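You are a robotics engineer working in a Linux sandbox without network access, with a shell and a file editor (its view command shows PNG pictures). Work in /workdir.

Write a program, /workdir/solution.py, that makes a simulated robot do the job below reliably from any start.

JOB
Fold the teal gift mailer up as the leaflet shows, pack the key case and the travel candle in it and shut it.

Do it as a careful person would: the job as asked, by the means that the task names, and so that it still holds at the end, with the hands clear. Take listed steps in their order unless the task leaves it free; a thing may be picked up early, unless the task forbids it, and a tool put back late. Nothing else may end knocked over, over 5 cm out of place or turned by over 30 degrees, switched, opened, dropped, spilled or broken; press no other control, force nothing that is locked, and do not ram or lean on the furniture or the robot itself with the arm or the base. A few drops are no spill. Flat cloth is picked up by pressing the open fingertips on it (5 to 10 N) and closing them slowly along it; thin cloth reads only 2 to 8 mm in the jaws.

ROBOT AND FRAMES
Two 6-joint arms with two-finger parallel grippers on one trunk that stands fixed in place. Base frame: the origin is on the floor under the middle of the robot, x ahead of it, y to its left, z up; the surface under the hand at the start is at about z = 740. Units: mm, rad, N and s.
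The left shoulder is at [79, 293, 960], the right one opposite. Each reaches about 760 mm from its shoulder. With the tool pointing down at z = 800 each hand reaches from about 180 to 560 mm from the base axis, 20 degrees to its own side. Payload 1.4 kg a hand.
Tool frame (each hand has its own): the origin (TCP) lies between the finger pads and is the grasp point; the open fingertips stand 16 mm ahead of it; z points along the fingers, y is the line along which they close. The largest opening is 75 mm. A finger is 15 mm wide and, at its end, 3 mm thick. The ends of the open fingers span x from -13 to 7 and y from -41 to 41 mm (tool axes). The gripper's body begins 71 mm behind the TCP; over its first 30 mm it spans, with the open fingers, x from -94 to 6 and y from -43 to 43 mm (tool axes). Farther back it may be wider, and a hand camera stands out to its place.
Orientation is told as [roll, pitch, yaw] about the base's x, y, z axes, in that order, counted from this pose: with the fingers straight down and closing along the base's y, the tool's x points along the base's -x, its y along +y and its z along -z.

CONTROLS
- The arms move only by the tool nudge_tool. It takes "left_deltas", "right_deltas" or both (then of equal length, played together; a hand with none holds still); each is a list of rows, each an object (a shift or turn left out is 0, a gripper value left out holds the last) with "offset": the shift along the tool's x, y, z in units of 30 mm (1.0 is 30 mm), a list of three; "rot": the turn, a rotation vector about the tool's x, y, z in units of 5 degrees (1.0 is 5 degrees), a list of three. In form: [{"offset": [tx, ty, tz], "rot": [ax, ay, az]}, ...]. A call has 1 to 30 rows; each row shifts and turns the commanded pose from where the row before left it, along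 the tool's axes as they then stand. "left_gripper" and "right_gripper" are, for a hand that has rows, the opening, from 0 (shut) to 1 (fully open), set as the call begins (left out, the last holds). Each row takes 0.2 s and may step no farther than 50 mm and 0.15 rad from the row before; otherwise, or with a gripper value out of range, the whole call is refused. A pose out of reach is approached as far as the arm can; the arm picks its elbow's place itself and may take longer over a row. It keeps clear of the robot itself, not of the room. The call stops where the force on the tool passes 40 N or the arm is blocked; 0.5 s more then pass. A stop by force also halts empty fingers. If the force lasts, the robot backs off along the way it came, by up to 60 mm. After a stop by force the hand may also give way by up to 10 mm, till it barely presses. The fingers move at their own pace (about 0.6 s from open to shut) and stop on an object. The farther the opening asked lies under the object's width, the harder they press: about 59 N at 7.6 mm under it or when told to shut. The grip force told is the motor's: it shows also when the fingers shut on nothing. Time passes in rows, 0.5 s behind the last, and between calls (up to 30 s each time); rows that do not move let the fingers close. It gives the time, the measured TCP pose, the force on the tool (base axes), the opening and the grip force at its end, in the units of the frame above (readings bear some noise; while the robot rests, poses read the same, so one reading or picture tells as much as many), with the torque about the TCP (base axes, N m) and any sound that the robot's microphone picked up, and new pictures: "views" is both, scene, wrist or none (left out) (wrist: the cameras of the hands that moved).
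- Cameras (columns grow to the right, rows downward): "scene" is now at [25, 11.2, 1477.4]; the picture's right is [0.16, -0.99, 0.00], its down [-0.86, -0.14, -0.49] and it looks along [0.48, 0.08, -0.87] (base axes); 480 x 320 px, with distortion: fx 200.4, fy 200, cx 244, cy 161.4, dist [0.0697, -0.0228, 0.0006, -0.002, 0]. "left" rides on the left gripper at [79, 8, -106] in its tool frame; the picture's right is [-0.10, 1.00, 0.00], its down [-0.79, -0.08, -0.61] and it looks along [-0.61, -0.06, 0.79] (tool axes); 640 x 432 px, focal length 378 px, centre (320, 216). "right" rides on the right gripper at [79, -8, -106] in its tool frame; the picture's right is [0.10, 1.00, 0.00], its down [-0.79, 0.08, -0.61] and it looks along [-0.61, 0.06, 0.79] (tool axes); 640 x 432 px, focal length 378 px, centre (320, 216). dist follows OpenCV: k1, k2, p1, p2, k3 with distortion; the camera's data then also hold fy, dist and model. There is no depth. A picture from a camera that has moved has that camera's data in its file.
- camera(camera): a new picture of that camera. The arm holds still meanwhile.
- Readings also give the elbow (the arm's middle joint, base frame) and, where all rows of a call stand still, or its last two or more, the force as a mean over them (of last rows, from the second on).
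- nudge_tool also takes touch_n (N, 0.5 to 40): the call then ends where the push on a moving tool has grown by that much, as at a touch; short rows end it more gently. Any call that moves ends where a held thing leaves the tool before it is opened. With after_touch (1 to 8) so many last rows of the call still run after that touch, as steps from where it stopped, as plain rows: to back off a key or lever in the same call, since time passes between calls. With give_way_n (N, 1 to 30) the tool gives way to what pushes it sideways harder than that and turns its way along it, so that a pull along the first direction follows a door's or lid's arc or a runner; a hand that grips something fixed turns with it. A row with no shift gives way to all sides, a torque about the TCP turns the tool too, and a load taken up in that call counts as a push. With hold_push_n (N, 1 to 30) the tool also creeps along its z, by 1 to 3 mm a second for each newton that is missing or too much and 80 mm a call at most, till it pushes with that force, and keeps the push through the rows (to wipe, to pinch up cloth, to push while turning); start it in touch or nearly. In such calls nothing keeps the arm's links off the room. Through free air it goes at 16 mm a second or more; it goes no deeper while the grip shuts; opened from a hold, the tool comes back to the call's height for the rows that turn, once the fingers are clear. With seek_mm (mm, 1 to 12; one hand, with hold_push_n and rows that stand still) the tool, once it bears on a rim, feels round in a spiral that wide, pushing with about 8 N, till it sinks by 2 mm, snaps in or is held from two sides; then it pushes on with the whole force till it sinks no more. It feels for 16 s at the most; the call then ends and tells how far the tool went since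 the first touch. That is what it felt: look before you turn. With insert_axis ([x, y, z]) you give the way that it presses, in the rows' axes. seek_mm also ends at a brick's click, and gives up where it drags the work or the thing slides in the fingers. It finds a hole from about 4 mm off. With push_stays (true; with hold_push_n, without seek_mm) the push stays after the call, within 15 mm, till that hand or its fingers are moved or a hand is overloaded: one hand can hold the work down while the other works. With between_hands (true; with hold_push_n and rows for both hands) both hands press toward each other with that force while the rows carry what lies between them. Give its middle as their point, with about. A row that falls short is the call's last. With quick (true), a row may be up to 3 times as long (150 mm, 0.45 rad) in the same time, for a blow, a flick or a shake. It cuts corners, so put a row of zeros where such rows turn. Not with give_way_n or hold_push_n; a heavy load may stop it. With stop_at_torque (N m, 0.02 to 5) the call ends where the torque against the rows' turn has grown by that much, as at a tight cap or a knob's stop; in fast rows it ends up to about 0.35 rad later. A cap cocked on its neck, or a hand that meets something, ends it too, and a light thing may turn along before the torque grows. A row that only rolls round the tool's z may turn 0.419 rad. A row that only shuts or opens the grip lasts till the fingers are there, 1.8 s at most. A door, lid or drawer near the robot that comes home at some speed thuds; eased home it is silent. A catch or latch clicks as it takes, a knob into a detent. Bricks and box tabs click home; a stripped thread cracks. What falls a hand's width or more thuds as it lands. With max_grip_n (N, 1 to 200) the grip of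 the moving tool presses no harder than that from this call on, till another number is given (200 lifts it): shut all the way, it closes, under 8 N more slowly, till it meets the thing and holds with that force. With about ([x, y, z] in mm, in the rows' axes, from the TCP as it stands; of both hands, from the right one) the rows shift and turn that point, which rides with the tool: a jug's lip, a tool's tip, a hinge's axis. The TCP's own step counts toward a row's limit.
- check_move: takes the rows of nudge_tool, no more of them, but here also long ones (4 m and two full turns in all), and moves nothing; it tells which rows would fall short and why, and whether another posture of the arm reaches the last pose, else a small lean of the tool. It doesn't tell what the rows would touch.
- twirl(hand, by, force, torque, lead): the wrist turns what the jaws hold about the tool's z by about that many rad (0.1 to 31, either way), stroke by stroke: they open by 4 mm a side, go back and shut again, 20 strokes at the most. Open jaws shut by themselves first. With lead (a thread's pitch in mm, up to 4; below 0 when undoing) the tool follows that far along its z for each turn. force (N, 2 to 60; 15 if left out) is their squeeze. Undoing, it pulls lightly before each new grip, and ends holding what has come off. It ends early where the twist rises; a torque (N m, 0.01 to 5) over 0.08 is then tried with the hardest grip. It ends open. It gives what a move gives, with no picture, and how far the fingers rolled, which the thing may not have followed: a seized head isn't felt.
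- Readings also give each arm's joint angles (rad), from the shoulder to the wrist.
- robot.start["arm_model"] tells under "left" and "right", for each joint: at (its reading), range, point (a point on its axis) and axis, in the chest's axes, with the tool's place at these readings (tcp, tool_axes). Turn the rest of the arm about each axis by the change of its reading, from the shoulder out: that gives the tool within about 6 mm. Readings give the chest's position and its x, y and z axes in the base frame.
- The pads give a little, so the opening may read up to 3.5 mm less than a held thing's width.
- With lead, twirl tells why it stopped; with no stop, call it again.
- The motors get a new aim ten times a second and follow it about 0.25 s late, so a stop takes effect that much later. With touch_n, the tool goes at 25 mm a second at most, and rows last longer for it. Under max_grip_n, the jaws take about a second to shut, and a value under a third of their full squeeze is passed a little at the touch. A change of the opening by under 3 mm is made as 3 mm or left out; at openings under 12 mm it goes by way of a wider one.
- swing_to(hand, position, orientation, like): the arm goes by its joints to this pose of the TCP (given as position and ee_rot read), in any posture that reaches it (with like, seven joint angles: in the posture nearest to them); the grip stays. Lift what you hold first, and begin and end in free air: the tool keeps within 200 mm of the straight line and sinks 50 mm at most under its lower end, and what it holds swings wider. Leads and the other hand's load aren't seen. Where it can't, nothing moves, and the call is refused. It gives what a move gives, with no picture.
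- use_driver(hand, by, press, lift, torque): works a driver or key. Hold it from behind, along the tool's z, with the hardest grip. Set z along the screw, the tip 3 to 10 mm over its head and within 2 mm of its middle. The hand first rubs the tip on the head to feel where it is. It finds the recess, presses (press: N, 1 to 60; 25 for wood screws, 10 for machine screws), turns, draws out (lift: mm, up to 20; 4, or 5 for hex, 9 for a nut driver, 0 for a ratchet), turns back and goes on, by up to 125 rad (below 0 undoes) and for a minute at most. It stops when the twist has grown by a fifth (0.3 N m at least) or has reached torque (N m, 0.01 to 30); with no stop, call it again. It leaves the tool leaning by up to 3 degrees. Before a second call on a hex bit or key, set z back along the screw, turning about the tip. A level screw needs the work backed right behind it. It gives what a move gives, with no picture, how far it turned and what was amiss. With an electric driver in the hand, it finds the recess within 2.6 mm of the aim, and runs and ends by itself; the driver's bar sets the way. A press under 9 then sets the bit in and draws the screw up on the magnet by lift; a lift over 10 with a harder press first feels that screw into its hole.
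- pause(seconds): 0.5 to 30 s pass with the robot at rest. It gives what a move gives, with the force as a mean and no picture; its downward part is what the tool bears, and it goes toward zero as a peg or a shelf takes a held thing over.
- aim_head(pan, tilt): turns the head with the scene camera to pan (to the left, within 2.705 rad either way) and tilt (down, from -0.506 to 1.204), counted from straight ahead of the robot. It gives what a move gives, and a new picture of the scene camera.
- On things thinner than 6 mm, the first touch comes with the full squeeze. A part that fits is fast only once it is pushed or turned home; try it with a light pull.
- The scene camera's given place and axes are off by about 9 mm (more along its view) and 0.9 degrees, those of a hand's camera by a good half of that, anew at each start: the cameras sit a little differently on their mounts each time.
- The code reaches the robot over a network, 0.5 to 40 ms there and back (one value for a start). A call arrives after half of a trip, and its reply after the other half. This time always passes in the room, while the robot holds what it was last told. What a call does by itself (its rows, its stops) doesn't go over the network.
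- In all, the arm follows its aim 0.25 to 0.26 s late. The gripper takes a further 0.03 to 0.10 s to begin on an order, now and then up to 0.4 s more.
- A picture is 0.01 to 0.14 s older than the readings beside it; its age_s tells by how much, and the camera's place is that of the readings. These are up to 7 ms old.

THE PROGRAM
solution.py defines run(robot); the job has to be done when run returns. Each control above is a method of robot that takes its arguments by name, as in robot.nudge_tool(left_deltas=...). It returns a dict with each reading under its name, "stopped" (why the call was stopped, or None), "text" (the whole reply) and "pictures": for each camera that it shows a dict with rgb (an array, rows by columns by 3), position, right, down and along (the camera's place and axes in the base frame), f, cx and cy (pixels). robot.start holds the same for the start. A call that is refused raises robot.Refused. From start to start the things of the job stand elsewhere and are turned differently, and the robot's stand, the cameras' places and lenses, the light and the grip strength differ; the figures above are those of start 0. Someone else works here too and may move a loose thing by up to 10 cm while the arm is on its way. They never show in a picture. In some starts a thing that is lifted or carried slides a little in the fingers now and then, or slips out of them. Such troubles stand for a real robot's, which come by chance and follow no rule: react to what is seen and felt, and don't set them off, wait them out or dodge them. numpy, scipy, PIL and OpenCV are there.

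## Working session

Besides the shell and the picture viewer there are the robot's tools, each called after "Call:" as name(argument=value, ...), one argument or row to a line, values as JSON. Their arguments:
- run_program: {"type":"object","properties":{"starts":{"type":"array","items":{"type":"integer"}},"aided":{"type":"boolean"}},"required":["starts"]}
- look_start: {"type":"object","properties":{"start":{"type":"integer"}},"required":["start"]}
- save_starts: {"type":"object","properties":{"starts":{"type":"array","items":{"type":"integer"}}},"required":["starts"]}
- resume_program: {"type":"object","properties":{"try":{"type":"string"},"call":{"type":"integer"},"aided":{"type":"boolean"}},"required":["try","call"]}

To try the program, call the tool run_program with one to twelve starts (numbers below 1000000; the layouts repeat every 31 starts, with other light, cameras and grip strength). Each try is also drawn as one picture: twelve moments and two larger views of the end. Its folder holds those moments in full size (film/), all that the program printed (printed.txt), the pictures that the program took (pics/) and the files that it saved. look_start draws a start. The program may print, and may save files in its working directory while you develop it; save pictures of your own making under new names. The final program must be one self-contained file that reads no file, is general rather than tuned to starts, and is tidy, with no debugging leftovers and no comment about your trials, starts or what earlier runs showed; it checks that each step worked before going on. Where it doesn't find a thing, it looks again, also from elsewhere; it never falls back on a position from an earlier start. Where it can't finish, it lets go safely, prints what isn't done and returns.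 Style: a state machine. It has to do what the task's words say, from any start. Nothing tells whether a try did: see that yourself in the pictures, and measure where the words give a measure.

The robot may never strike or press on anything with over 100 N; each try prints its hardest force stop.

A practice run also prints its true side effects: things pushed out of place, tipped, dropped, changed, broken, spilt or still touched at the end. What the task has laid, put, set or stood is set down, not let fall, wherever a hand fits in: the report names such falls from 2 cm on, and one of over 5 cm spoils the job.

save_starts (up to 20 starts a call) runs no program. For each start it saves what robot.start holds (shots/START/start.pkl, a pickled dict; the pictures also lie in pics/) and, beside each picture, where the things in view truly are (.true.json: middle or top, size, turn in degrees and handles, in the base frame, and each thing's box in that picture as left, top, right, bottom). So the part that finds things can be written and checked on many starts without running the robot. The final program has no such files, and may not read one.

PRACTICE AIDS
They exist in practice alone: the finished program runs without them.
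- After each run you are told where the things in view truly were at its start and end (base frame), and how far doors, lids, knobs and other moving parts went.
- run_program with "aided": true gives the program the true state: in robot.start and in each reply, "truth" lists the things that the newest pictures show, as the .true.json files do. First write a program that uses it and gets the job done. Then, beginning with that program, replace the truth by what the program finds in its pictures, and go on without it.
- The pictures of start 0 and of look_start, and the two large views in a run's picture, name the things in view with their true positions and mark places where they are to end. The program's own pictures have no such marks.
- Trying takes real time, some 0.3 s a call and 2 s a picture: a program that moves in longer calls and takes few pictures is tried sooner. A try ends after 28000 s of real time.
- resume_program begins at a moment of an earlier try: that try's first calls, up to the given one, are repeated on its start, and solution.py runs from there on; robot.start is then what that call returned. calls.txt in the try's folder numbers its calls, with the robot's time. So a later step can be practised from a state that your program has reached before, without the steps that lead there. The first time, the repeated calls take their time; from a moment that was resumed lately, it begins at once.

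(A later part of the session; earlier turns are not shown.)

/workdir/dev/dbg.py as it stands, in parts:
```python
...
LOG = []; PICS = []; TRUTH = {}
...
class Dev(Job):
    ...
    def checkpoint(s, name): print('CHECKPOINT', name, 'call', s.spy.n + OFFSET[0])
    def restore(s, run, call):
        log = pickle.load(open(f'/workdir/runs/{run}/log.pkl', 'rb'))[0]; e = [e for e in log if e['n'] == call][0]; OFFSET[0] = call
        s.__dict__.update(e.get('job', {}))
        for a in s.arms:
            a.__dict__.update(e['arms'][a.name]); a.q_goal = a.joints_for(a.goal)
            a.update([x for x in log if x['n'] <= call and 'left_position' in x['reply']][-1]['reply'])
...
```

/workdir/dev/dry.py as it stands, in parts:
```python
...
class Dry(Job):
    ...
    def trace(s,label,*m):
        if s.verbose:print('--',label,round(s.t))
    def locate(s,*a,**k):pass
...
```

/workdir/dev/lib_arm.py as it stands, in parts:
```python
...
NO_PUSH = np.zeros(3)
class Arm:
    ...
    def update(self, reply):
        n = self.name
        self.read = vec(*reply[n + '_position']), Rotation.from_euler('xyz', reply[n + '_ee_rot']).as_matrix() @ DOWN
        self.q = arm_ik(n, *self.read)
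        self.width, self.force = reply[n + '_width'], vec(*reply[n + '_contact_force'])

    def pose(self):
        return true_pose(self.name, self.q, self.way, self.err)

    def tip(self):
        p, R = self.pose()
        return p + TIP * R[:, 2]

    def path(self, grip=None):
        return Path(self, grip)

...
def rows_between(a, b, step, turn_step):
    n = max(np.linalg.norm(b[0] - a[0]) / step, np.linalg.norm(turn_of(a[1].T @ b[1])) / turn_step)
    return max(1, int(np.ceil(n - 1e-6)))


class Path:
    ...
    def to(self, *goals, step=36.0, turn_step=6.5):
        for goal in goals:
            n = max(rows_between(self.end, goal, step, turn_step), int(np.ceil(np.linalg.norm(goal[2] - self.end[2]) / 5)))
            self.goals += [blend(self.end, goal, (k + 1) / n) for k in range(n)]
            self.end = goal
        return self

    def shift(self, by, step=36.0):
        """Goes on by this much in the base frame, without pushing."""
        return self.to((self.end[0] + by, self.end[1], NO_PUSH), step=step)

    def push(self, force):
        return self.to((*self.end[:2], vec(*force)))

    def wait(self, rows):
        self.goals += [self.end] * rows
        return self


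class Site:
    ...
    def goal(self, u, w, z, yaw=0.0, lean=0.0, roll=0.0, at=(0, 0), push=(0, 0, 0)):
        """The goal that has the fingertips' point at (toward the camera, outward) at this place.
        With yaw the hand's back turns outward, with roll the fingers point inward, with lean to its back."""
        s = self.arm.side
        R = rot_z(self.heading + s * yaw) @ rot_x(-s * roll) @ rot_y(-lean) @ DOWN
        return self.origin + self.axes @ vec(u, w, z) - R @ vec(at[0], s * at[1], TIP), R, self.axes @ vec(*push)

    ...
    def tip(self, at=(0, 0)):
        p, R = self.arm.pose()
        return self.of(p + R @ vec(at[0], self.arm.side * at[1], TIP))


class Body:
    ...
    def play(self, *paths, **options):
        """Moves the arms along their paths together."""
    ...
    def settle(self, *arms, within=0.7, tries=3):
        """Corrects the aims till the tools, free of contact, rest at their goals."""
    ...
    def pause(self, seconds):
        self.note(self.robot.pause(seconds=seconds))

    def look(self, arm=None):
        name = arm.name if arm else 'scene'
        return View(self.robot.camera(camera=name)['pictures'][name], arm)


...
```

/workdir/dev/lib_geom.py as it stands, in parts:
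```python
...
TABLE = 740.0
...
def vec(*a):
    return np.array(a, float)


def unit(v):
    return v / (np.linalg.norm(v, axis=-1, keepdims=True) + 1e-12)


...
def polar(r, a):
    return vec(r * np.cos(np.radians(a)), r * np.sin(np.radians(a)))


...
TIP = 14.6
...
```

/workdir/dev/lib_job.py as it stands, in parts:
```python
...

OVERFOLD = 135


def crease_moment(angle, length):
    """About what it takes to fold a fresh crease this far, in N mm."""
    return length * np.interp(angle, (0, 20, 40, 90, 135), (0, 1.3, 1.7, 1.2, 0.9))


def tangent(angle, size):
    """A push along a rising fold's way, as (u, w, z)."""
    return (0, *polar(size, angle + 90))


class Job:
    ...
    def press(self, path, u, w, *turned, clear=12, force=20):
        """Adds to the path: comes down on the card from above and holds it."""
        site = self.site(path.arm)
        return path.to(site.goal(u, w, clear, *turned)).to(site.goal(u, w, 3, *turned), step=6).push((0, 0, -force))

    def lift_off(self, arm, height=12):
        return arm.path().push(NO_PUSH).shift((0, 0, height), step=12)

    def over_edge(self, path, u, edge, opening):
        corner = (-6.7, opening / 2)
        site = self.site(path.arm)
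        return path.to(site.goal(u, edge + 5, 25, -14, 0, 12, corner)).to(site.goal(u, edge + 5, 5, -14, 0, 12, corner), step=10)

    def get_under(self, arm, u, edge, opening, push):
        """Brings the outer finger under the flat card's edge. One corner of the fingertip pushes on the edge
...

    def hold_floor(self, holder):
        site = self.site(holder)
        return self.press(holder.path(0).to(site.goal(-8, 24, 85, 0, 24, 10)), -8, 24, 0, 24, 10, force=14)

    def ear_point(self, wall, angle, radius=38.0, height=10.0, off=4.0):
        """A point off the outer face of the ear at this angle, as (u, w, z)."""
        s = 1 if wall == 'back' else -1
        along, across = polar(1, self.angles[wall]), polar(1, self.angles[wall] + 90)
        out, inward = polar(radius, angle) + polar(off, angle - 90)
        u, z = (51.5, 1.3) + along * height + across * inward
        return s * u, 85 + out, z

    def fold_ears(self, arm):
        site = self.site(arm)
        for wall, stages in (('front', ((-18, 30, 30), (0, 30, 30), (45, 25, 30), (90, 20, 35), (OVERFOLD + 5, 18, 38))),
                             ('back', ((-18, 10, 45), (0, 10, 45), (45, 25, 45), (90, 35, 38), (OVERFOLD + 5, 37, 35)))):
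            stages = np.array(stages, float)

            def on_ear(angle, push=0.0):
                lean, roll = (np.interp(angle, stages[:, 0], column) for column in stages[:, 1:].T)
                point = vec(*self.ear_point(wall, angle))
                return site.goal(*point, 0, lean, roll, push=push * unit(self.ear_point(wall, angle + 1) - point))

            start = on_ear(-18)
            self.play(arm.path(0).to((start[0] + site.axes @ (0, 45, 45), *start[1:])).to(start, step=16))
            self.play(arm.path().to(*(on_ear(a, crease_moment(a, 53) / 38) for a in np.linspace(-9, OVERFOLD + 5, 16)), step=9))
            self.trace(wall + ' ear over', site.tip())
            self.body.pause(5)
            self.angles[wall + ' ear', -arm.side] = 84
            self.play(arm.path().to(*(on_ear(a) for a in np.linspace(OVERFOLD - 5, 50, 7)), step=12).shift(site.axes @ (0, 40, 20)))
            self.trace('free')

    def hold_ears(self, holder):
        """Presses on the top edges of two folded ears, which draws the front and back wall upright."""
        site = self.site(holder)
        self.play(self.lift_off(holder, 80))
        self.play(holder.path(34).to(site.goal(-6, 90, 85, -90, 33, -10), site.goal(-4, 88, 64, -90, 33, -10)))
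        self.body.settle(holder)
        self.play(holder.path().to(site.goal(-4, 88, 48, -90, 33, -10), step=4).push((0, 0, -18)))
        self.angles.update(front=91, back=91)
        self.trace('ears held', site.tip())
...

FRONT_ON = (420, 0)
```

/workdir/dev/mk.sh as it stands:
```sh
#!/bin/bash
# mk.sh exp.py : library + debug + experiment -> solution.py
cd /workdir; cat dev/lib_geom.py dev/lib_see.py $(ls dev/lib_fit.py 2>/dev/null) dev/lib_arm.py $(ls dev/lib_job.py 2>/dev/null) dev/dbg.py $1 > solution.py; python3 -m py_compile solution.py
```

```bash
cd /workdir
python3 - <<'E'
import re
s=open('dev/lib_job.py').read()
a=s.index("    def hold_floor(self, holder):");b=s.index("FRONT_ON = (420, 0)")
new='''    def hold_floor(self, holder):
        site = self.site(holder)
        return self.press(holder.path(0).over(site.goal(-8, 24, 80, 0, 24, 10), 95), -8, 24, 0, 24, 10, force=14)

    def stand_by(self, arm, height=110):
        """The path that takes a hand up and out to its own side."""
        return arm.path().push(NO_PUSH).over(self.site(arm).goal(-50, 220, 130, 0, 20, 10), height)

    def ear_point(self, wall, angle, radius=38.0, height=10.0, off=4.0):
        """A point off the outer face of the ear at this angle, as (u, w, z)."""
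        s = 1 if wall == 'back' else -1
        along, across = polar(1, self.angles[wall]), polar(1, self.angles[wall] + 90)
        out, inward = polar(radius, angle) + polar(off, angle - 90)
        u, z = (51.5, 1.3) + along * height + across * inward
        return s * u, 85 + out, z

    def fold_ear(self, arm, wall):
        site = self.site(arm)
        stages = np.array({'front': ((-18, 30, 30), (0, 30, 30), (45, 25, 30), (90, 20, 35), (EAR_OVER, 18, 38)),
                           'back': ((-18, 10, 45), (0, 10, 45), (45, 25, 45), (90, 35, 38), (EAR_OVER, 37, 35))}[wall], float)

        def on_ear(angle, push=0.0):
            lean, roll = (np.interp(angle, stages[:, 0], column) for column in stages[:, 1:].T)
            point = vec(*self.ear_point(wall, angle))
            return site.goal(*point, 0, lean, roll, push=push * unit(self.ear_point(wall, angle + 1) - point))

        start = on_ear(-18)
        self.play(arm.path(0).over((start[0] + site.axes @ (0, 45, 25), *start[1:]), 70).to(start, step=18)
                  .to(*(on_ear(a, crease_moment(a, 53) / 38) for a in np.linspace(-9, EAR_OVER, 16)), step=9))
        self.trace(wall + ' ear over', site.tip())
        self.body.pause(5)
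        self.angles[wall + ' ear', -arm.side] = 86
        self.play(arm.path().to(*(on_ear(a) for a in np.linspace(EAR_OVER - 12, 60, 6)), step=12).shift(site.axes @ (0, 45, 30)))
        self.trace('free')

    def hold_lid(self, holder):
        """Pinches the lid's edge from the side and stands the back wall upright with it."""
        site, lean = self.site(holder), 58

        def on_lid(angle, back=0.0, push=0.0):
            u, z = polar(105 + back * np.cos(np.radians(lean)), angle) + (51.5, 1.3)
            return site.goal(u, 66 + back * np.sin(np.radians(lean)), z, -90, lean, 90 - angle, push=(0, 0, -push))

        now = self.angles['back']
        self.play(holder.path(60).over(on_lid(now, 115), 130).to(on_lid(now), step=24))
        self.trace('round lid')
        self.play(holder.path(0).wait(5), max_grip_n=35)
        self.trace('pinched', holder.width)
        self.play(holder.path().to(on_lid(91), step=6).to(on_lid(91, 0, 6)))
        self.angles['back'] = 91
        self.trace('lid held', site.tip())

    def nudge_front(self, arm):
        site = self.site(arm)
        self.play(arm.path(0).over(site.goal(-90, 50, 48, 0, 25, 10), 110).to(site.goal(-60, 50, 48, 0, 25, 10), step=6).wait(2))
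        self.trace('nudged', site.tip())
        self.play(arm.path().to(site.goal(-76, 50, 48, 0, 25, 10), step=4).shift((-10, 0, 60)))
        self.angles['front'] = 82
        self.trace('free')

    def on_flap(self, arm, angle, finger, push=0.0, radius=106):
        return self.site(arm).goal(-26, *(polar(radius, angle) + (88.2, 1.3)), 0, 25, 38, (0, finger), tangent(angle, push))

    def raise_side(self, arm):
        site, opening = self.site(arm), 40
        self.play(self.over_edge(arm.path(opening), -26, 210.4, opening))
        self.get_under(arm, -26, 210.4, opening, 6)
        self.play(arm.path().to(self.on_flap(arm, 6, opening / 2), step=4)
                  .to(*(self.on_flap(arm, a, opening / 2, 1.2) for a in np.linspace(12, 80, 10)), step=18))
        self.trace('upright')
        self.play(arm.path().to(*(self.on_flap(arm, a, opening / 2) for a in np.linspace(68, 32, 4)), step=24).shift(site.axes @ (0, 15, 35)))
        self.angles['outer', -arm.side] = 37
        self.trace('let go')

    def roll_side(self, arm):
        site, opening = self.site(arm), 60
        inner = -opening / 2 - 2.5
        self.play(arm.path(opening).over(self.on_flap(arm, 20, inner, 0, 145), 125).to(self.on_flap(arm, 24, inner), step=15))
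        self.angles['outer', -arm.side] = 90
        self.play(arm.path().to(*(self.on_flap(arm, a, inner, 1.2) for a in np.linspace(32, 90, 8)), step=16))
        self.trace('upright')
        for angles in (np.linspace(100, 135, 5), np.linspace(145, 180, 5)):
            self.play(arm.path().to(*(site.goal(-11, *(polar(np.interp(a, (90, 180), (46, 38)), a) + (83, 61)), 0, 30,
                                                np.interp(a, (90, 180), (38, 0)), (0, -opening / 2 - 1), tangent(a, 3.5)) for a in angles), step=8))
            self.trace('rolled', site.tip((0, -opening / 2)))
        self.play(arm.path().to(site.goal(-11, 105, 48, 0, 30, 0, (0, opening / 2), (0, 0, -3)), step=5))
        self.trace('down', site.tip((0, -opening / 2)))
        for opening, z in ((48, 40), (44, 30), (33, 24), (21, 22)):
            self.play(arm.path(opening).to(site.goal(-11, 92, z, 0, 30, 0, (0, opening / 2), (0, 0, -2)), step=3))
            self.trace('closing', site.tip((0, -opening / 2)), arm.width)
        self.play(arm.path(0).to(site.goal(-11, 85, 20, 0, 30, 0), step=1.5).wait(3), max_grip_n=25)
        self.trace('squeezed', site.tip(), arm.width)


EAR_OVER = 143
'''
s=s[:a]+new+s[b:]
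s=s.replace("OVERFOLD = 135\n","")
open('dev/lib_job.py','w').write(s)
s=open('dev/lib_arm.py').read()
s=s.replace('''    def push(self, force):''','''    def over(self, goal, height):
        """Goes to the goal with the fingertips at least this high over the table on the way."""
        def raised(pose):
            return pose[0] + (0, 0, max(0.0, TABLE + height - (pose[0] + TIP * pose[1][:, 2])[2])), pose[1], NO_PUSH

        return self.to(raised(self.end), raised(goal), goal, step=44, turn_step=7.5)

    def push(self, force):''')
s=s.replace('''            n = max(rows_between(self.end, goal, step, turn_step), int(np.ceil(np.linalg.norm(goal[2] - self.end[2]) / 5)))
''','''            n = max(rows_between(self.end, goal, step, turn_step), int(np.ceil(np.linalg.norm(goal[2] - self.end[2]) / 5)))
            n *= not all(np.allclose(a, b) for a, b in zip(self.end, goal))
''')
open('dev/lib_arm.py','w').write(s)
E
cat > /tmp/t.py <<'E'
exec(open('/workdir/dev/dry.py').read())
j=Dry((417,1,-90)); j.angles.update(front=81,back=76)
j.left.goal=j.site(j.left).goal(-30,-51,100,0,25)
j.play(j.stand_by(j.left))
j.play(j.hold_floor(j.right))
for w in ('back','front'): j.fold_ear(j.left,w)
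j.play(j.stand_by(j.right), j.stand_by(j.left)); j.play(j.hold_floor(j.left))
for w in ('back','front'): j.fold_ear(j.right,w)
j.raise_side(j.right)
j.play(j.stand_by(j.left)); j.hold_lid(j.left); j.nudge_front(j.right); j.roll_side(j.right)
E
python3 /tmp/t.py
```

```text
   n=8 L
   n=15 R
   n=25 L low 20 beL:tip -4@9 wL:rail 7@24 | HANDS 29@24 wr 213
-- back ear over 11
   n=8 L beL:fing -5@0 | HANDS 34@0 wr 221
-- free 18
   n=24 L fr:rail 5@23 feL:fing -5@12 | HANDS 40@23 wr 228
-- front ear over 24
   n=8 L feL:fing -9@0 | HANDS 43@0 wr 232
-- free 31
   n=11 R | L
   n=13 L feL:rail 7@9
   n=25 R low 20 beR:tip -4@9 wR:rail 7@24 | HANDS 29@24 wr 213
-- back ear over 42
   n=8 R beR:fing -5@0 | HANDS 34@0 wr 221
-- free 49
   n=24 R fr:rail 5@23 feR:fing -5@12 | HANDS 40@23 wr 228
-- front ear over 54
   n=8 R feR:fing -9@0 | HANDS 43@0 wr 232
-- free 61
   n=8 R
   n=38 R
-- under 72
   n=13 R | HANDS 51@12 wr 271
-- upright 75
   n=6 R | HANDS 62@0 wr 290
-- let go 77
   n=11 L feL:rail 7@0
   n=17 L JOINT4 -0.05@11 wL:rail -3@16
-- round lid 84
   n=5 L li:fing -1@0 tu:fing 2@0 wL:rail -3@0
-- pinched 85
   n=7 L li:fing -2@0 tu:fing 3@0 wL:fing -9@0
-- lid held 87
   n=14 R CAMX 205 fr:tip -3@10
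-- nudged 90
   n=6 R CAMX 214 fr:tip -3@0
-- free 92
   n=12 R | HANDS 64@0 wr 332
   n=8 R iR:tip -1@7
-- upright 97
   n=7 R tu:rail 6@5 iR:tip -3@1
-- rolled 99
   n=5 R li:rail 6@4 tu:rail 6@2 iR:rail -8@4 | HANDS 64@4 wr 294
-- rolled 100
   n=3 R li:rail 6@0 iR:rail -8@1 wR:rail 6@2 | HANDS 62@2 wr 293
-- down 101
   n=4 R li:rail 6@0 oR:tip 2@3 tR:tip 2@3 iR:body -14@3 feR:tip 2@3 wR:rail 6@1 | HANDS 62@3 wr 287
-- closing 103
   n=4 R li:rail 7@2 oR:tip 1@0 tR:tip 1@0 iR:body -21@2 feR:tip 1@0 beR:tip 7@3 wR:rail 7@1 | HANDS 63@1 wr 288
-- closing 104
   n=3 R li:rail 7@1 oR:tip -1@0 tR:tip -1@0 iR:body -21@2 feR:tip -1@0 beR:tip 6@2 wR:rail 7@2 | HANDS 69@0 wr 292
-- closing 105
   n=3 R li:rail 7@0 oR:tip -2@0 tR:tip -2@0 iR:body -21@1 feR:tip -2@0 beR:tip 6@2 wR:rail 7@2
-- closing 106
   n=6 R li:rail 7@1 oR:fing -7@0 tR:fing -7@0 iR:body -21@0 feR:fing -6@0 beR:tip 5@2 wR:rail 7@2
-- squeezed 108
```

```bash
cd /workdir; python3 - <<'E'
s=open('dev/lib_job.py').read()
s=s.replace('''        def on_lid(angle, back=0.0, push=0.0):
            u, z = polar(105 + back * np.cos(np.radians(lean)), angle) + (51.5, 1.3)
            return site.goal(u, 66 + back * np.sin(np.radians(lean)), z, -90, lean, 90 - angle, push=(0, 0, -push))
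''','''        def on_lid(angle, out=0.0, push=0.0):
            u, z = polar(103, angle) + (51.5, 1.3)
            return site.goal(u, 67 + out, z, -90, lean, 90 - angle, push=(0, 0, -push))
''').replace("holder.path(60).over(on_lid(now, 115), 130)","holder.path(60).over(on_lid(now, 100), 100)").replace("site, lean = self.site(holder), 58","site, lean = self.site(holder), 62")
open('dev/lib_job.py','w').write(s)
E
python3 /tmp/t.py | sed -n '/let go/,/lid held/p'
cat > dev/x.py <<'E'
def experiment(j):
    j.restore('047_start29', 65)
    j.play(j.stand_by(j.left))
    j.play(j.hold_floor(j.right)); j.body.look()
    for w in ('back', 'front'): j.fold_ear(j.left, w)
    j.play(j.stand_by(j.right), j.stand_by(j.left)); j.play(j.hold_floor(j.left)); j.body.look()
    for w in ('back', 'front'): j.fold_ear(j.right, w)
    j.locate(); j.checkpoint('ears')
    j.raise_side(j.right); j.play(j.stand_by(j.left)); j.locate(); j.checkpoint('raised')
    j.hold_lid(j.left); j.nudge_front(j.right); j.body.look(); j.checkpoint('nudged')
    j.roll_side(j.right); j.checkpoint('squeezed'); arm = j.right; site = j.site(arm)
    j.body.look(j.right); j.body.look(j.left)
    j.play(arm.path().push((0, 0, -10)).wait(3)); j.trace('pressed', site.tip(), arm.width)
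    j.play(arm.path().push(NO_PUSH))
    j.play(j.right.path(30).wait(5), max_grip_n=200); j.trace('released'); j.body.look(j.right); j.locate()
E
dev/mk.sh dev/x.py
```

```text
-- let go 77
   n=11 L feL:rail 7@0
   n=17 L wL:rail -5@16
-- round lid 84
   n=5 L li:tip -1@0 tu:fing 7@0 wL:rail -5@0
-- pinched 85
   n=7 L li:tip 0@0 tu:fing 8@0 wL:fing -9@0
-- lid held 87
```

Call:
resume_program(
  try="runs/047_start29",
  call=65,
  aided=true,
)

```text
start 29: the program ran to its end; ended at 296 s after 53 calls; force stops 0; side effects: gift lid is still touched; gift left dust is still touched; gift right inner is still touched; picture: runs/051_start29/film.png
truly, at the start (base frame, mm): teal gift mailer middle [440.0, 5.0, 741.0], turned 9.0 degrees; key case middle [272.0, 291.0, 748.0], turned 137.0 degrees; teal gift mailer inside top [440.0, 9.0, 743.0], turned 9.0 degrees; travel candle middle [431.0, -344.0, 749.0], turned -137.0 degrees; teal gift mailer left lid wing middle [318.0, 149.0, 741.0], turned to 0.0 degrees (shut 90.0, open 0.0); teal gift mailer lid middle [416.0, 164.0, 741.0], turned to -0.0 degrees (shut 90.0, open 0.0); teal gift mailer left front ear middle [346.0, -90.0, 741.0], turned to -0.0 degrees (shut 90.0, open 0.0); teal gift mailer tuck flap middle [404.0, 238.0, 741.0], turned to -0.0 degrees (shut 90.0, open 0.0); teal gift mailer left back ear middle [322.0, 67.0, 741.0], turned to 0.0 degrees (shut 90.0, open 0.0); teal gift mailer back wall middle [428.0, 85.0, 741.0], turned to -0.0 degrees (shut 90.0, open 0.0); teal gift mailer front wall middle [452.0, -75.0, 741.0], turned to 0.0 degrees (shut 90.0, open 0.0); teal gift mailer left outer wall middle [324.0, -13.0, 741.0], turned to -0.0 degrees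 (shut 90.0, open 0.0); teal gift mailer left wall top middle [291.0, -18.0, 741.0], turned to -0.0 degrees (shut 90.0, open 0.0); teal gift mailer right lid wing middle [513.0, 179.0, 741.0], turned to 0.0 degrees (shut 90.0, open 0.0); teal gift mailer left inner wall middle [259.0, -23.0, 741.0], turned to -0.0 degrees (shut 90.0, open 0.0); teal gift mailer right back ear middle [534.0, 100.0, 741.0], turned to 0.0 degrees (shut 90.0, open 0.0)
truly, at the end (base frame, mm): teal gift mailer middle [416.0, 2.0, 742.0], turned -89.0 degrees; key case middle [272.0, 291.0, 748.0], turned 137.0 degrees; teal gift mailer inside top [420.0, 2.0, 743.0], turned -89.0 degrees; travel candle middle [431.0, -344.0, 749.0], turned -137.0 degrees; teal gift mailer left lid wing middle [468.0, 101.0, 851.0], turned to -0.0 degrees (shut 90.0, open 0.0); teal gift mailer right front ear middle [384.0, -83.0, 772.0], turned to 89.2 degrees (shut 90.0, open 0.0); teal gift mailer right outer wall middle [417.0, -87.0, 771.0], turned to 88.6 degrees (shut 90.0, open 0.0); teal gift mailer right inner wall middle [417.0, -73.0, 776.0], turned to 94.2 degrees (shut 90.0, open 0.0); teal gift mailer right wall top middle [417.0, -84.0, 802.0], turned to 69.6 degrees (shut 90.0, open 0.0); teal gift mailer left back ear middle [445.0, 89.0, 770.0], turned to 85.5 degrees (shut 90.0, open 0.0); teal gift mailer lid middle [469.0, 3.0, 850.0], turned to 2.4 degrees (shut 90.0, open 0.0); teal gift mailer front wall middle [361.0, 1.0, 770.0], turned to 83.3 degrees (shut 90.0, open 0.0); teal gift mailer right lid wing middle [470.0, -96.0, 851.0], turned to 0.0 degrees (shut 90.0, open 0.0); teal gift mailer back wall middle [468.0, 3.0, 771.0], turned to 88.0 degrees (shut 90.0, open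 0.0); teal gift mailer tuck flap middle [468.0, 3.0, 926.0], turned to 1.4 degrees (shut 90.0, open 0.0); teal gift mailer left front ear middle [382.0, 88.0, 772.0], turned to 86.5 degrees (shut 90.0, open 0.0)
truly, parts that move: teal gift mailer left lid wing turns from 90 (shut) to 0 (open) degrees: 0 at the start, 0 to 0.3 on the way, -0 at the end; teal gift mailer lid turns from 90 (shut) to 0 (open) degrees: -0 at the start, -0.1 to 2.8 on the way, 2.4 at the end; teal gift mailer left front ear turns from 90 (shut) to 0 (open) degrees: -0 at the start, -1 to 148.7 on the way, 86.5 at the end; teal gift mailer tuck flap turns from 90 (shut) to 0 (open) degrees: -0 at the start, -0 to 1.4 on the way, 1.4 at the end; teal gift mailer left back ear turns from 90 (shut) to 0 (open) degrees: 0 at the start, -1.2 to 147.1 on the way, 85.5 at the end; teal gift mailer back wall turns from 90 (shut) to 0 (open) degrees: -0 at the start, -0 to 88 on the way, 88 at the end; teal gift mailer front wall turns from 90 (shut) to 0 (open) degrees: 0 at the start, 0 to 90.4 on the way, 83.3 at the end; teal gift mailer left outer wall turns from 90 (shut) to 0 (open) degrees: -0 at the start, -0 to 0.3 on the way, 0.3 at the end
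s free fr=81 ba=71 feL=86 beL=86 | [416.6   1.2 -89.8] 
78 218s back ear over [27.6 58.3 17.1] fr=81 ba=73 feL=86 beL=86 beR=137 | [416.6   1.2 -89.8] 
80 226s free fr=81 ba=72 feL=86 beL=86 beR=80 | [416.6   1.2 -89.8] 
81 231s front ear over [-26.7  58.8  14.3] fr=79 ba=72 feL=86 beL=86 feR=146 beR=80 | [416.6   1.2 -89.8] 
83 239s free fr=79 ba=72 feL=86 beL=86 feR=85 beR=80 | [416.6   1.2 -89.8] 
CHECKPOINT ears call 84
90 252s under [-26.2 203.8  14.2] fr=79 ba=72 feL=86 beL=86 oR=6 tR=4 iR=4 feR=85 beR=80 | [416.8   1.2 -90. ] 
91 255s upright fr=79 ba=72 feL=86 beL=86 oR=76 tR=8 iR=7 feR=86 beR=84 | [416.8   1.2 -90. ] 
92 257s let go fr=79 ba=72 feL=86 beL=86 oR=34 feR=85 beR=80 | [416.8   1.2 -90. ] 
CHECKPOINT raised call 94
95 264s round lid ba=72 feL=86 beL=86 oR=34 feR=85 | [416.9   1.3 -90. ] 
96 267s pinched 2.4 ba=72 feL=86 beL=86 oR=34 feR=85 | [415.9   1.7 -90. ] 
97 269s lid held [ 49.8  71.7 100.3] ba=88 li=3 feL=86 beL=86 oR=32 feR=85 | [414.9   2.3 -89.3] 
98 273s nudged [-62.3  52.8  46. ] fr=90 ba=88 li=3 feL=86 beL=86 oR=32 feR=85 beR=80 | [414.8   2.4 -89.3] 
99 274s free fr=83 ba=88 li=3 feL=86 beL=86 oR=32 feR=85 | [414.8   2.4 -89.3] 
CHECKPOINT nudged call 100
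102 279s upright ba=87 li=3 feL=86 beL=86 oR=88 tR=5 iR=4 feR=89 beR=89 | [414.3   2.6 -89.7] 
103 281s rolled [-18.3  46.3  87.7] fr=83 ba=88 li=3 beL=86 oR=90 tR=49 iR=13 feR=90 beR=90 | [414.4   2.5 -89.6] 
104 283s rolled [-17.7  43.3  55.9] fr=83 ba=88 li=3 beL=86 oR=87 tR=89 iR=16 feR=89 beR=89 | [414.4   2.5 -89.6] 
105 284s down [-17.8  44.2  44.9] fr=83 ba=88 li=3 beL=86 oR=88 tR=90 iR=29 feR=90 beR=89 | [414.4   2.5 -89.6] 
106 285s closing [-15.6  44.3  37.3] 48.3 fr=83 ba=88 li=3 beL=86 oR=88 tR=91 iR=36 feR=89 beR=89 | [414.6   2.3 -89.5] 
107 287s closing [-12.9  47.2  29.8] 44.4 fr=84 ba=88 li=3 beL=86 oR=89 tR=91 iR=44 feR=90 beR=89 | [414.6   2.3 -89.5] 
108 288s closing [-11.6  57.8  24. ] 31.8 fr=84 ba=88 li=3 beL=86 oR=90 tR=92 iR=58 feR=92 beR=90 | [414.6   2.3 -89.5] 
110 290s closing [-11.5  69.5  22.5] 20.7 fr=84 ba=88 li=3 beL=86 oR=89 tR=88 iR=77 feR=89 beR=89 | [414.8   2.3 -89.4] 
111 292s squeezed [-10.3  85.   22.6] 9.0 fr=83 ba=88 li=2 beL=86 oR=90 tR=70 iR=111 feR=90 beR=90 | [415.3   2.3 -89.4] 
CHECKPOINT squeezed call 111
114 294s pressed [-11.7  85.1  21.2] 8.7 fr=83 ba=88 li=2 feL=86 beL=86 oR=90 tR=70 iR=110 feR=90 | [415.2   2.4 -89.3] 
116 296s released fr=83 ba=88 li=2 feL=86 beL=86 oR=89 tR=70 iR=94 feR=89 | [415.6   2.  -89. ]
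```

```bash
cd /workdir; cat > dev/x.py <<'E'
def experiment(j):
    j.restore('051_start29', 108)
    arm = j.right; site = j.site(arm); opening = 20
    def at(roll, z, push=4):
        r = np.radians(roll)
        return site.goal(-9, 89.5 + (60 - z) * np.tan(r), z, 0, 30, -roll, (0, opening / 2), (0, -push, 0))
    j.play(arm.path(opening).to(at(0, 36), step=4).wait(2)); j.trace('closed', site.tip((0, -opening / 2)), arm.width)
    for roll, z in ((4, 35), (8, 33), (11, 30), (13, 27), (15, 24), (17, 21), (19, 18), (21, 15)):
        j.play(arm.path().to(at(roll, z), step=1.5, turn_step=1.5)); j.trace('roll', roll, site.tip((0, -opening / 2)), arm.width)
    j.body.look(j.right)
    j.play(arm.path().to(at(10, 15, 0)))
    j.play(j.right.path(50).wait(5), max_grip_n=200); j.trace('released'); j.body.look(j.right); j.locate()
E
dev/mk.sh dev/x.py
```

```text
(no output)
```

Call:
resume_program(
  try="runs/051_start29",
  call=43,
  aided=true,
)

```text
start 29: the program ran to its end; ended at 108 s after 14 calls; force stops 0; side effects: gift is still touched; gift front is still touched; picture: runs/052_start29/film.png
truly, at the start (base frame, mm): teal gift mailer middle [440.0, 5.0, 741.0], turned 9.0 degrees; key case middle [272.0, 291.0, 748.0], turned 137.0 degrees; teal gift mailer inside top [440.0, 9.0, 743.0], turned 9.0 degrees; travel candle middle [431.0, -344.0, 749.0], turned -137.0 degrees; teal gift mailer left lid wing middle [318.0, 149.0, 741.0], turned to 0.0 degrees (shut 90.0, open 0.0); teal gift mailer lid middle [416.0, 164.0, 741.0], turned to -0.0 degrees (shut 90.0, open 0.0); teal gift mailer left front ear middle [346.0, -90.0, 741.0], turned to -0.0 degrees (shut 90.0, open 0.0); teal gift mailer tuck flap middle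 [404.0, 238.0, 741.0], turned to -0.0 degrees (shut 90.0, open 0.0); teal gift mailer left back ear middle [322.0, 67.0, 741.0], turned to 0.0 degrees (shut 90.0, open 0.0); teal gift mailer back wall middle [428.0, 85.0, 741.0], turned to -0.0 degrees (shut 90.0, open 0.0); teal gift mailer front wall middle [452.0, -75.0, 741.0], turned to 0.0 degrees (shut 90.0, open 0.0); teal gift mailer left outer wall middle [324.0, -13.0, 741.0], turned to -0.0 degrees (shut 90.0, open 0.0); teal gift mailer left wall top middle [291.0, -18.0, 741.0], turned to -0.0 degrees (shut 90.0, open 0.0); teal gift mailer right lid wing middle [513.0, 179.0, 741.0], turned to 0.0 degrees (shut 90.0, open 0.0); teal gift mailer left inner wall middle [259.0, -23.0, 741.0], turned to -0.0 degrees (shut 90.0, open 0.0); teal gift mailer right back ear middle [534.0, 100.0, 741.0], turned to 0.0 degrees (shut 90.0, open 0.0)
truly, at the end (base frame, mm): teal gift mailer middle [440.0, 5.0, 741.0], turned 9.0 degrees; key case middle [272.0, 291.0, 748.0], turned 137.0 degrees; teal gift mailer inside top [440.0, 9.0, 743.0], turned 9.0 degrees; travel candle middle [431.0, -344.0, 749.0], turned -137.0 degrees; teal gift mailer front wall middle [445.0, -24.0, 760.0], turned to 139.5 degrees (shut 90.0, open 0.0); teal gift mailer back wall middle [428.0, 85.0, 742.0], turned to 0.1 degrees (shut 90.0, open 0.0); teal gift mailer left back ear middle [322.0, 67.0, 742.0], turned to 0.1 degrees (shut 90.0, open 0.0); teal gift mailer left outer wall middle [324.0, -13.0, 742.0], turned to 0.1 degrees (shut 90.0, open 0.0); teal gift mailer left front ear middle [340.0, -44.0, 763.0], turned to -11.2 degrees (shut 90.0, open 0.0); teal gift mailer left wall top middle [291.0, -18.0, 742.0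], turned to -0.0 degrees (shut 90.0, open 0.0); teal gift mailer lid middle [416.0, 163.0, 742.0], turned to 0.7 degrees (shut 90.0, open 0.0); teal gift mailer left lid wing middle [319.0, 149.0, 742.0], turned to 0.3 degrees (shut 90.0, open 0.0); teal gift mailer left inner wall middle [260.0, -23.0, 742.0], turned to -0.0 degrees (shut 90.0, open 0.0); teal gift mailer right front ear middle [551.0, -12.0, 763.0], turned to -11.2 degrees (shut 90.0, open 0.0); teal gift mailer right back ear middle [535.0, 100.0, 742.0], turned to 0.0 degrees (shut 90.0, open 0.0); teal gift mailer right outer wall middle [557.0, 23.0, 742.0], turned to 0.0 degrees (shut 90.0, open 0.0)
truly, parts that move: teal gift mailer left lid wing turns from 90 (shut) to 0 (open) degrees: 0 at the start, 0 to 0.3 on the way, 0.3 at the end; teal gift mailer lid turns from 90 (shut) to 0 (open) degrees: -0 at the start, -0 to 3.4 on the way, 0.7 at the end; teal gift mailer left front ear turns from 90 (shut) to 0 (open) degrees: -0 at the start, -16 to -0 on the way, -11.2 at the end; teal gift mailer tuck flap turns from 90 (shut) to 0 (open) degrees: -0 at the start, -0 to -0 on the way, 0 at the end; teal gift mailer left back ear turns from 90 (shut) to 0 (open) degrees: 0 at the start, 0 to 0.1 on the way, 0.1 at the end; teal gift mailer back wall turns from 90 (shut) to 0 (open) degrees: -0 at the start, -0 to 3.1 on the way, 0.1 at the end; teal gift mailer front wall turns from 90 (shut) to 0 (open) degrees: 0 at the start, 0 to 142.3 on the way, 139.5 at the end; teal gift mailer left outer wall turns from 90 (shut) to 0 (open) degrees: -0 at the start, -0 to 0.3 on the way, 0.1 at the end
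109 96s closed [-6.1  5.2 61.6] 19.8 fr=129 | [440.4   4.8   8.7] 
110 98s roll 4 [-6.8 -0.6 59.8] 19.8 fr=134 | [440.4   4.8   8.7] 
111 99s roll 8 [-7.6 -2.8 58. ] 19.8 fr=135 feL=-2 feR=-2 | [440.4   4.8   8.7] 
112 100s roll 11 [-7.9 -4.6 56.4] 19.8 fr=137 feL=-4 feR=-4 | [440.4   4.8   8.7] 
113 101s roll 13 [-8.4 -6.2 54.6] 19.8 fr=138 feL=-7 feR=-7 | [440.4   4.8   8.7] 
114 102s roll 15 [-9.2 -7.7 53. ] 19.8 fr=139 feL=-9 feR=-9 | [440.4   4.8   8.7] 
115 103s roll 17 [-9.3 -8.7 51.6] 19.8 fr=141 feL=-12 feR=-12 | [440.4   4.8   8.7] 
116 104s roll 19 [-9.6 -9.8 50.2] 19.8 fr=141 feL=-14 feR=-14 | [440.4   4.8   8.7] 
117 106s roll 21 [-10.2 -10.8  48.7] 19.8 fr=142 feL=-16 feR=-16 | [440.4   4.8   8.7] 
120 108s released fr=140 feL=-11 feR=-11 | [440.4   4.8   8.7]
```

Call:
resume_program(
  try="runs/051_start29",
  call=108,
  aided=true,
)

```text
start 29: the program ran to its end; ended at 303 s after 15 calls; force stops 0; side effects: gift lid is still touched; gift left dust is still touched; picture: runs/053_start29/film.png
truly, at the start (base frame, mm): teal gift mailer middle [440.0, 5.0, 741.0], turned 9.0 degrees; key case middle [272.0, 291.0, 748.0], turned 137.0 degrees; teal gift mailer inside top [440.0, 9.0, 743.0], turned 9.0 degrees; travel candle middle [431.0, -344.0, 749.0], turned -137.0 degrees; teal gift mailer left lid wing middle [318.0, 149.0, 741.0], turned to 0.0 degrees (shut 90.0, open 0.0); teal gift mailer lid middle [416.0, 164.0, 741.0], turned to -0.0 degrees (shut 90.0, open 0.0); teal gift mailer left front ear middle [346.0, -90.0, 741.0], turned to -0.0 degrees (shut 90.0, open 0.0); teal gift mailer tuck flap middle [404.0, 238.0, 741.0], turned to -0.0 degrees (shut 90.0, open 0.0); teal gift mailer left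 back ear middle [322.0, 67.0, 741.0], turned to 0.0 degrees (shut 90.0, open 0.0); teal gift mailer back wall middle [428.0, 85.0, 741.0], turned to -0.0 degrees (shut 90.0, open 0.0); teal gift mailer front wall middle [452.0, -75.0, 741.0], turned to 0.0 degrees (shut 90.0, open 0.0); teal gift mailer left outer wall middle [324.0, -13.0, 741.0], turned to -0.0 degrees (shut 90.0, open 0.0); teal gift mailer left wall top middle [291.0, -18.0, 741.0], turned to -0.0 degrees (shut 90.0, open 0.0); teal gift mailer right lid wing middle [513.0, 179.0, 741.0], turned to 0.0 degrees (shut 90.0, open 0.0); teal gift mailer left inner wall middle [259.0, -23.0, 741.0], turned to -0.0 degrees (shut 90.0, open 0.0); teal gift mailer right back ear middle [534.0, 100.0, 741.0], turned to 0.0 degrees (shut 90.0, open 0.0)
truly, at the end (base frame, mm): teal gift mailer middle [420.0, 4.0, 742.0], turned -89.0 degrees; key case middle [272.0, 291.0, 748.0], turned 137.0 degrees; teal gift mailer inside top [424.0, 4.0, 744.0], turned -89.0 degrees; travel candle middle [431.0, -344.0, 749.0], turned -137.0 degrees; teal gift mailer right front ear middle [389.0, -82.0, 773.0], turned to 89.4 degrees (shut 90.0, open 0.0); teal gift mailer left lid wing middle [468.0, 104.0, 851.0], turned to -0.3 degrees (shut 90.0, open 0.0); teal gift mailer right outer wall middle [421.0, -84.0, 773.0], turned to 89.6 degrees (shut 90.0, open 0.0); teal gift mailer right inner wall middle [421.0, -77.0, 775.0], turned to 101.1 degrees (shut 90.0, open 0.0); teal gift mailer right wall top middle [421.0, -81.0, 803.0], turned to 78.1 degrees (shut 90.0, open 0.0); teal gift mailer right back ear middle [450.0, -80.0, 771.0], turned to 89.5 degrees (shut 90.0, open 0.0); teal gift mailer lid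 middle [470.0, 6.0, 852.0], turned to -0.6 degrees (shut 90.0, open 0.0); teal gift mailer left back ear middle [446.0, 92.0, 770.0], turned to 85.5 degrees (shut 90.0, open 0.0); teal gift mailer front wall middle [365.0, 3.0, 771.0], turned to 83.3 degrees (shut 90.0, open 0.0); teal gift mailer right lid wing middle [472.0, -93.0, 852.0], turned to 0.0 degrees (shut 90.0, open 0.0); teal gift mailer back wall middle [471.0, 5.0, 772.0], turned to 90.4 degrees (shut 90.0, open 0.0); teal gift mailer tuck flap middle [469.0, 6.0, 927.0], turned to 1.4 degrees (shut 90.0, open 0.0)
truly, parts that move: teal gift mailer left lid wing turns from 90 (shut) to 0 (open) degrees: 0 at the start, -0.3 to 0 on the way, -0.3 at the end; teal gift mailer lid turns from 90 (shut) to 0 (open) degrees: -0 at the start, -0.9 to 4.9 on the way, -0.6 at the end; teal gift mailer left front ear turns from 90 (shut) to 0 (open) degrees: -0 at the start, -1 to 148.7 on the way, 86.5 at the end; teal gift mailer tuck flap turns from 90 (shut) to 0 (open) degrees: -0 at the start, -0 to 1.4 on the way, 1.4 at the end; teal gift mailer left back ear turns from 90 (shut) to 0 (open) degrees: 0 at the start, -1.2 to 147.1 on the way, 85.5 at the end; teal gift mailer back wall turns from 90 (shut) to 0 (open) degrees: -0 at the start, -0 to 91.3 on the way, 90.4 at the end; teal gift mailer front wall turns from 90 (shut) to 0 (open) degrees: 0 at the start, 0 to 90.4 on the way, 83.3 at the end; teal gift mailer left outer wall turns from 90 (shut) to 0 (open) degrees: -0 at the start, -0 to 0.2 on the way, 0.2 at the end
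109 290s closed [-12.6  64.4  30.3] 20.4 fr=84 ba=91 li=5 feL=86 beL=86 oR=90 tR=86 iR=78 feR=89 beR=90 | [413.4   3.5 -90.3] 6
110 291s roll 4 [-12.5  65.6  30.5] 21.0 fr=84 ba=91 li=5 feL=86 beL=86 oR=90 tR=84 iR=81 feR=90 beR=90 | [412.9   3.8 -90.5] 6
111 292s roll 8 [-11.1  66.3  29.3] 21.9 fr=84 ba=91 li=4 feL=86 beL=86 oR=91 tR=83 iR=81 feR=92 beR=96 | [413.9   3.5 -89.8] 4
112 293s roll 11 [-9.4 65.7 29.1] 22.8 fr=84 ba=91 li=3 feL=86 beL=86 oR=91 tR=82 iR=82 feR=93 beR=96 | [415.6   4.5 -89.7] 4
113 294s roll 13 [-8.4 66.5 27.8] 21.9 fr=84 ba=91 li=3 feL=86 beL=86 oR=91 tR=76 iR=92 feR=92 beR=95 | [416.8   5.3 -89.4] 3
114 295s roll 15 [-6.7 69.1 26.2] 21.0 fr=84 ba=91 li=2 feL=86 beL=86 oR=90 tR=71 iR=102 feR=91 beR=93 | [418.3   5.5 -89.4] 3
115 296s roll 17 [-6.  71.4 24. ] 20.7 fr=84 ba=91 feL=86 beL=86 oR=90 tR=69 iR=106 feR=91 beR=92 | [418.7   5.3 -88.5] 2
116 297s roll 19 [-6.1 73.3 21.1] 20.7 fr=84 ba=91 feL=86 beL=86 oR=90 tR=69 iR=109 feR=91 beR=91 | [419.3   5.3 -88.7] 1
117 298s roll 21 [-6.4 75.  19.6] 20.7 fr=84 ba=91 feL=86 beL=86 oR=90 tR=73 iR=107 feR=90 beR=90 | [419.4   5.3 -88.5] 
121 303s released fr=83 ba=90 feL=86 beL=86 oR=90 tR=78 iR=101 feR=89 beR=90 | [419.8   4.  -88.7] 1
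```

```bash
cd /workdir; python3 - <<'E'
import pickle
L,P=pickle.load(open('runs/053_start29/log.pkl','rb'))
for e in L:
    if e['n'] in (117,119,120): print(e['n'],[k for k in e['reply']],'\n',e['reply']['text'][:1500],'\n')
E
python3 dev/show.py 053 all 3 0.66
```

```text
117 ['stopped', 'text', 'time', 'left_position', 'left_ee_rot', 'left_contact_force', 'left_ft_torque', 'left_width', 'left_grasp_force', 'left_joint angles', 'left_elbow', 'right_position', 'right_ee_rot', 'right_contact_force', 'right_ft_torque', 'right_width', 'right_grasp_force', 'right_joint angles', 'right_elbow', "right joints allow a turn about the tool's z of", 'chest position', 'chest axes', 'head pan, tilt', 'truth'] 
 time: 298.5
left_position: [468.2, 84.0, 846.3]
left_ee_rot: [0.052, -1.052, -1.602]
left_contact_force: [1.6, 2.2, 5.1]
left_ft_torque: [-0.11, -0.01, 0.0]
left_width: 2.4
left_grasp_force: 31.7
left_joint angles: [0.227, 0.623, 0.0, 1.775, 0.323, 0.572, -1.114]
left_elbow: [230.1, 261.3, 1173.9]
right_position: [403.8, -79.8, 776.6]
right_ee_rot: [-0.392, -0.494, 0.198]
right_contact_force: [-5.9, -6.1, 5.7]
right_ft_torque: [0.3, -0.11, -0.06]
right_width: 20.7
right_grasp_force: 5.6
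right_joint angles: [0.747, 0.709, 0.0, 1.766, 0.456, 2.157, 0.585]
right_elbow: [200.9, -169.8, 1160.1]
right joints allow a turn about the tool's z of: [1.396, -2.793]
chest position: [-0.2, 0.0, 960.0]
chest axes: [[1.0, 0.0, 0.0003], [0.0, 1.0, 0.0], [-0.0003, 0.0, 1.0]]
head pan, tilt: [0.042, 1.11] 

119 ['stopped', 'text', 'time', 'left_position', 'left_ee_rot', 'left_contact_force', 'left_ft_torque', 'left_width', 'left_grasp_force', 'left_joint angles', 'left_elbow', 'right_position', 'right_ee_rot', 'right_contact_force', 'right_ft_torque', 'right_width', 'right_grasp_force', 'right_joint angles', 'right_elbow', "right joints allow a turn about the tool's z of", 'chest position', 'chest axes', 'head pan, tilt', 'stopped in row 2 (right hand)', 'truth'] 
 time: 300.1
left_position: [469.2, 83.2, 848.4]
left_ee_rot: [0.063, -1.065, -1.615]
left_contact_force: [0.9, -1.0, 0.4]
left_ft_torque: [-0.03, -0.02, -0.02]
left_width: 2.4
left_grasp_force: 31.7
left_joint angles: [0.225, 0.623, 0.0, 1.775, 0.316, 0.56, -1.112]
left_elbow: [230.1, 261.3, 1173.9]
right_position: [404.9, -83.2, 768.8]
right_ee_rot: [-0.214, -0.513, 0.099]
right_contact_force: [0.1, -0.1, 0.7]
right_ft_torque: [0.01, 0.05, -0.01]
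right_width: 19.8
right_grasp_force: 0.1
right_joint angles: [0.691, 0.644, 0.0, 1.901, 0.279, 2.032, 0.572]
right_elbow: [198.1, -186.1, 1170.9]
right joints allow a turn about the tool's z of: [1.396, -2.793]
chest position: [-0.0, 0.0, 960.0]
chest axes: [[1.0, 0.0, 0.0], [0.0, 1.0, 0.0], [0.0, 0.0, 1.0]]
head pan, tilt: [0.042, 1.11]
stopped in row 2 (right hand): the held thing left the tool; the commanded pose is now the measured one 

120 ['stopped', 'text', 'time', 'left_position', 'left_ee_rot', 'left_contact_force', 'left_ft_torque', 'left_width', 'left_grasp_force', 'left_joint angles', 'left_elbow', 'right_position', 'right_ee_rot', 'right_contact_force', 'right_ft_torque', 'right_width', 'right_grasp_force', 'right_joint angles', 'right_elbow', "right joints allow a turn about the tool's z of", 'chest position', 'chest axes', 'head pan, tilt', 'truth'] 
 time: 300.8
left_position: [469.2, 83.2, 848.4]
left_ee_rot: [0.063, -1.065, -1.615]
left_contact_force: [-0.1, 0.4, -0.4]
left_ft_torque: [-0.1, -0.05, -0.03]
left_width: 2.4
left_grasp_force: 31.7
left_joint angles: [0.225, 0.623, 0.0, 1.775, 0.316, 0.56, -1.114]
left_elbow: [230.1, 261.3, 1173.9]
right_position: [405.6, -84.6, 768.6]
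right_ee_rot: [-0.208, -0.513, 0.094]
right_contact_force: [5.3, 4.1, -3.3]
right_ft_torque: [-0.08, 0.01, -0.06]
right_width: 19.8
right_grasp_force: 1.1
right_joint angles: [0.684, 0.642, 0.0, 1.904, 0.274, 2.025, 0.571]
right_elbow: [197.8, -187.0, 1170.9]
right joints allow a turn about the tool's z of: [1.396, -2.793]
chest position: [-0.0, 0.0, 960.0]
chest axes: [[1.0, 0.0, 0.0], [0.0, 1.0, 0.0], [0.0, 0.0, 1.0]]
head pan, tilt: [0.042, 1.11] 

runs/053_start29 3
```

View /workdir/v/a.png

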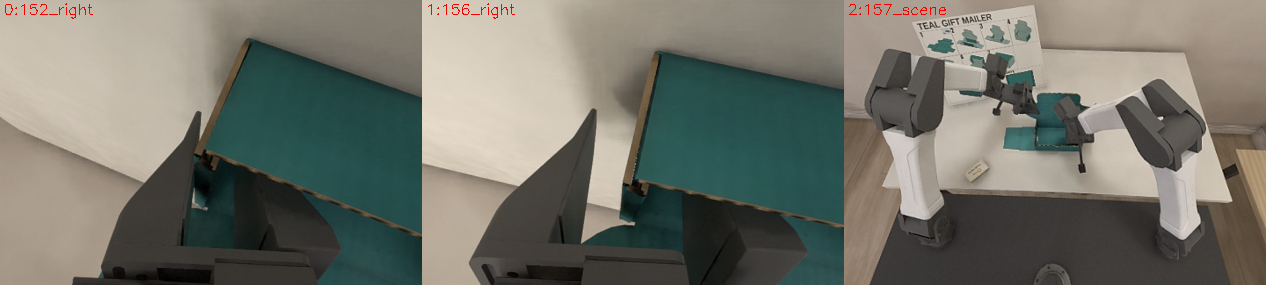

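```bash
cd /workdir
cat > dev/x.py <<'E'
def experiment(j):
    j.restore('053_start29', 120)
    arm = j.right; site = j.site(arm)
    j.play(j.left.path(50).push(NO_PUSH).wait(3).shift((0, 100, 10)), arm.path().shift((0, 0, 80)), max_grip_n=200)
    j.play(j.stand_by(j.left)); j.locate(); j.trace('free'); site = j.site(arm)
    j.play(arm.path(0).over(site.goal(-8, 84, 72, -90, 10, 0), 90)); j.body.settle(arm)
    j.play(arm.path().to(site.goal(-8, 84, 63, -90, 10, 0), step=3)); j.trace('touch', site.tip())
    for f in (4, 8, 14, 20):
        j.play(arm.path().push((0, 0, -f)).wait(2)); j.trace('press', f, site.tip()); 
    print([k for e in LOG for k in e['reply'] if 'left_' not in k and 'right' not in k and k not in ('stopped','text','time','chest position','chest axes','head pan, tilt','truth','pictures')])
    j.play(j.lift_off(arm, 20)); j.trace('free'); j.body.look(arm)
    j.play(j.hold_floor(arm)); j.locate(); j.checkpoint('first side')
    j.raise_side(j.left); j.locate(); j.checkpoint('raised')
    j.roll_side(j.left); j.checkpoint('rolled')
    j.play(j.left.path(40).push(NO_PUSH).wait(3).shift((0, 0, 80))); j.locate(); j.trace('free')
E
python3 - <<'E'
s=open('dev/lib_job.py').read()
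a=s.index("        for opening, z in ((48, 40)");b=s.index("EAR_OVER = 143")
s=s[:a]+'''        for opening, z in ((48, 40), (44, 30), (33, 26)):
            self.play(arm.path(opening).to(site.goal(-11, 92, z, 0, 30, 0, (0, opening / 2), (0, 0, -2)), step=3))
            self.trace('closing', site.tip((0, -opening / 2)), arm.width)
        opening = 20

        def rolled(roll, z):
            return site.goal(-9, 89.5 + (60 - z) * np.tan(np.radians(roll)), z, 0, 30, -roll, (0, opening / 2), (0, -1, -1))

        self.play(arm.path(opening).to(rolled(0, 34), step=4).wait(1))
        self.trace('closed', site.tip((0, -opening / 2)), arm.width)
        for roll, z in ((8, 31), (13, 26), (17, 20), (21, 15)):
            self.play(arm.path().to(rolled(roll, z), step=1.5, turn_step=1.5))
            self.trace('roll', roll, site.tip((0, -opening / 2)), arm.width)


'''+s[b:]
open('dev/lib_job.py','w').write(s)
E
dev/mk.sh dev/x.py
```

```text
(no output)
```

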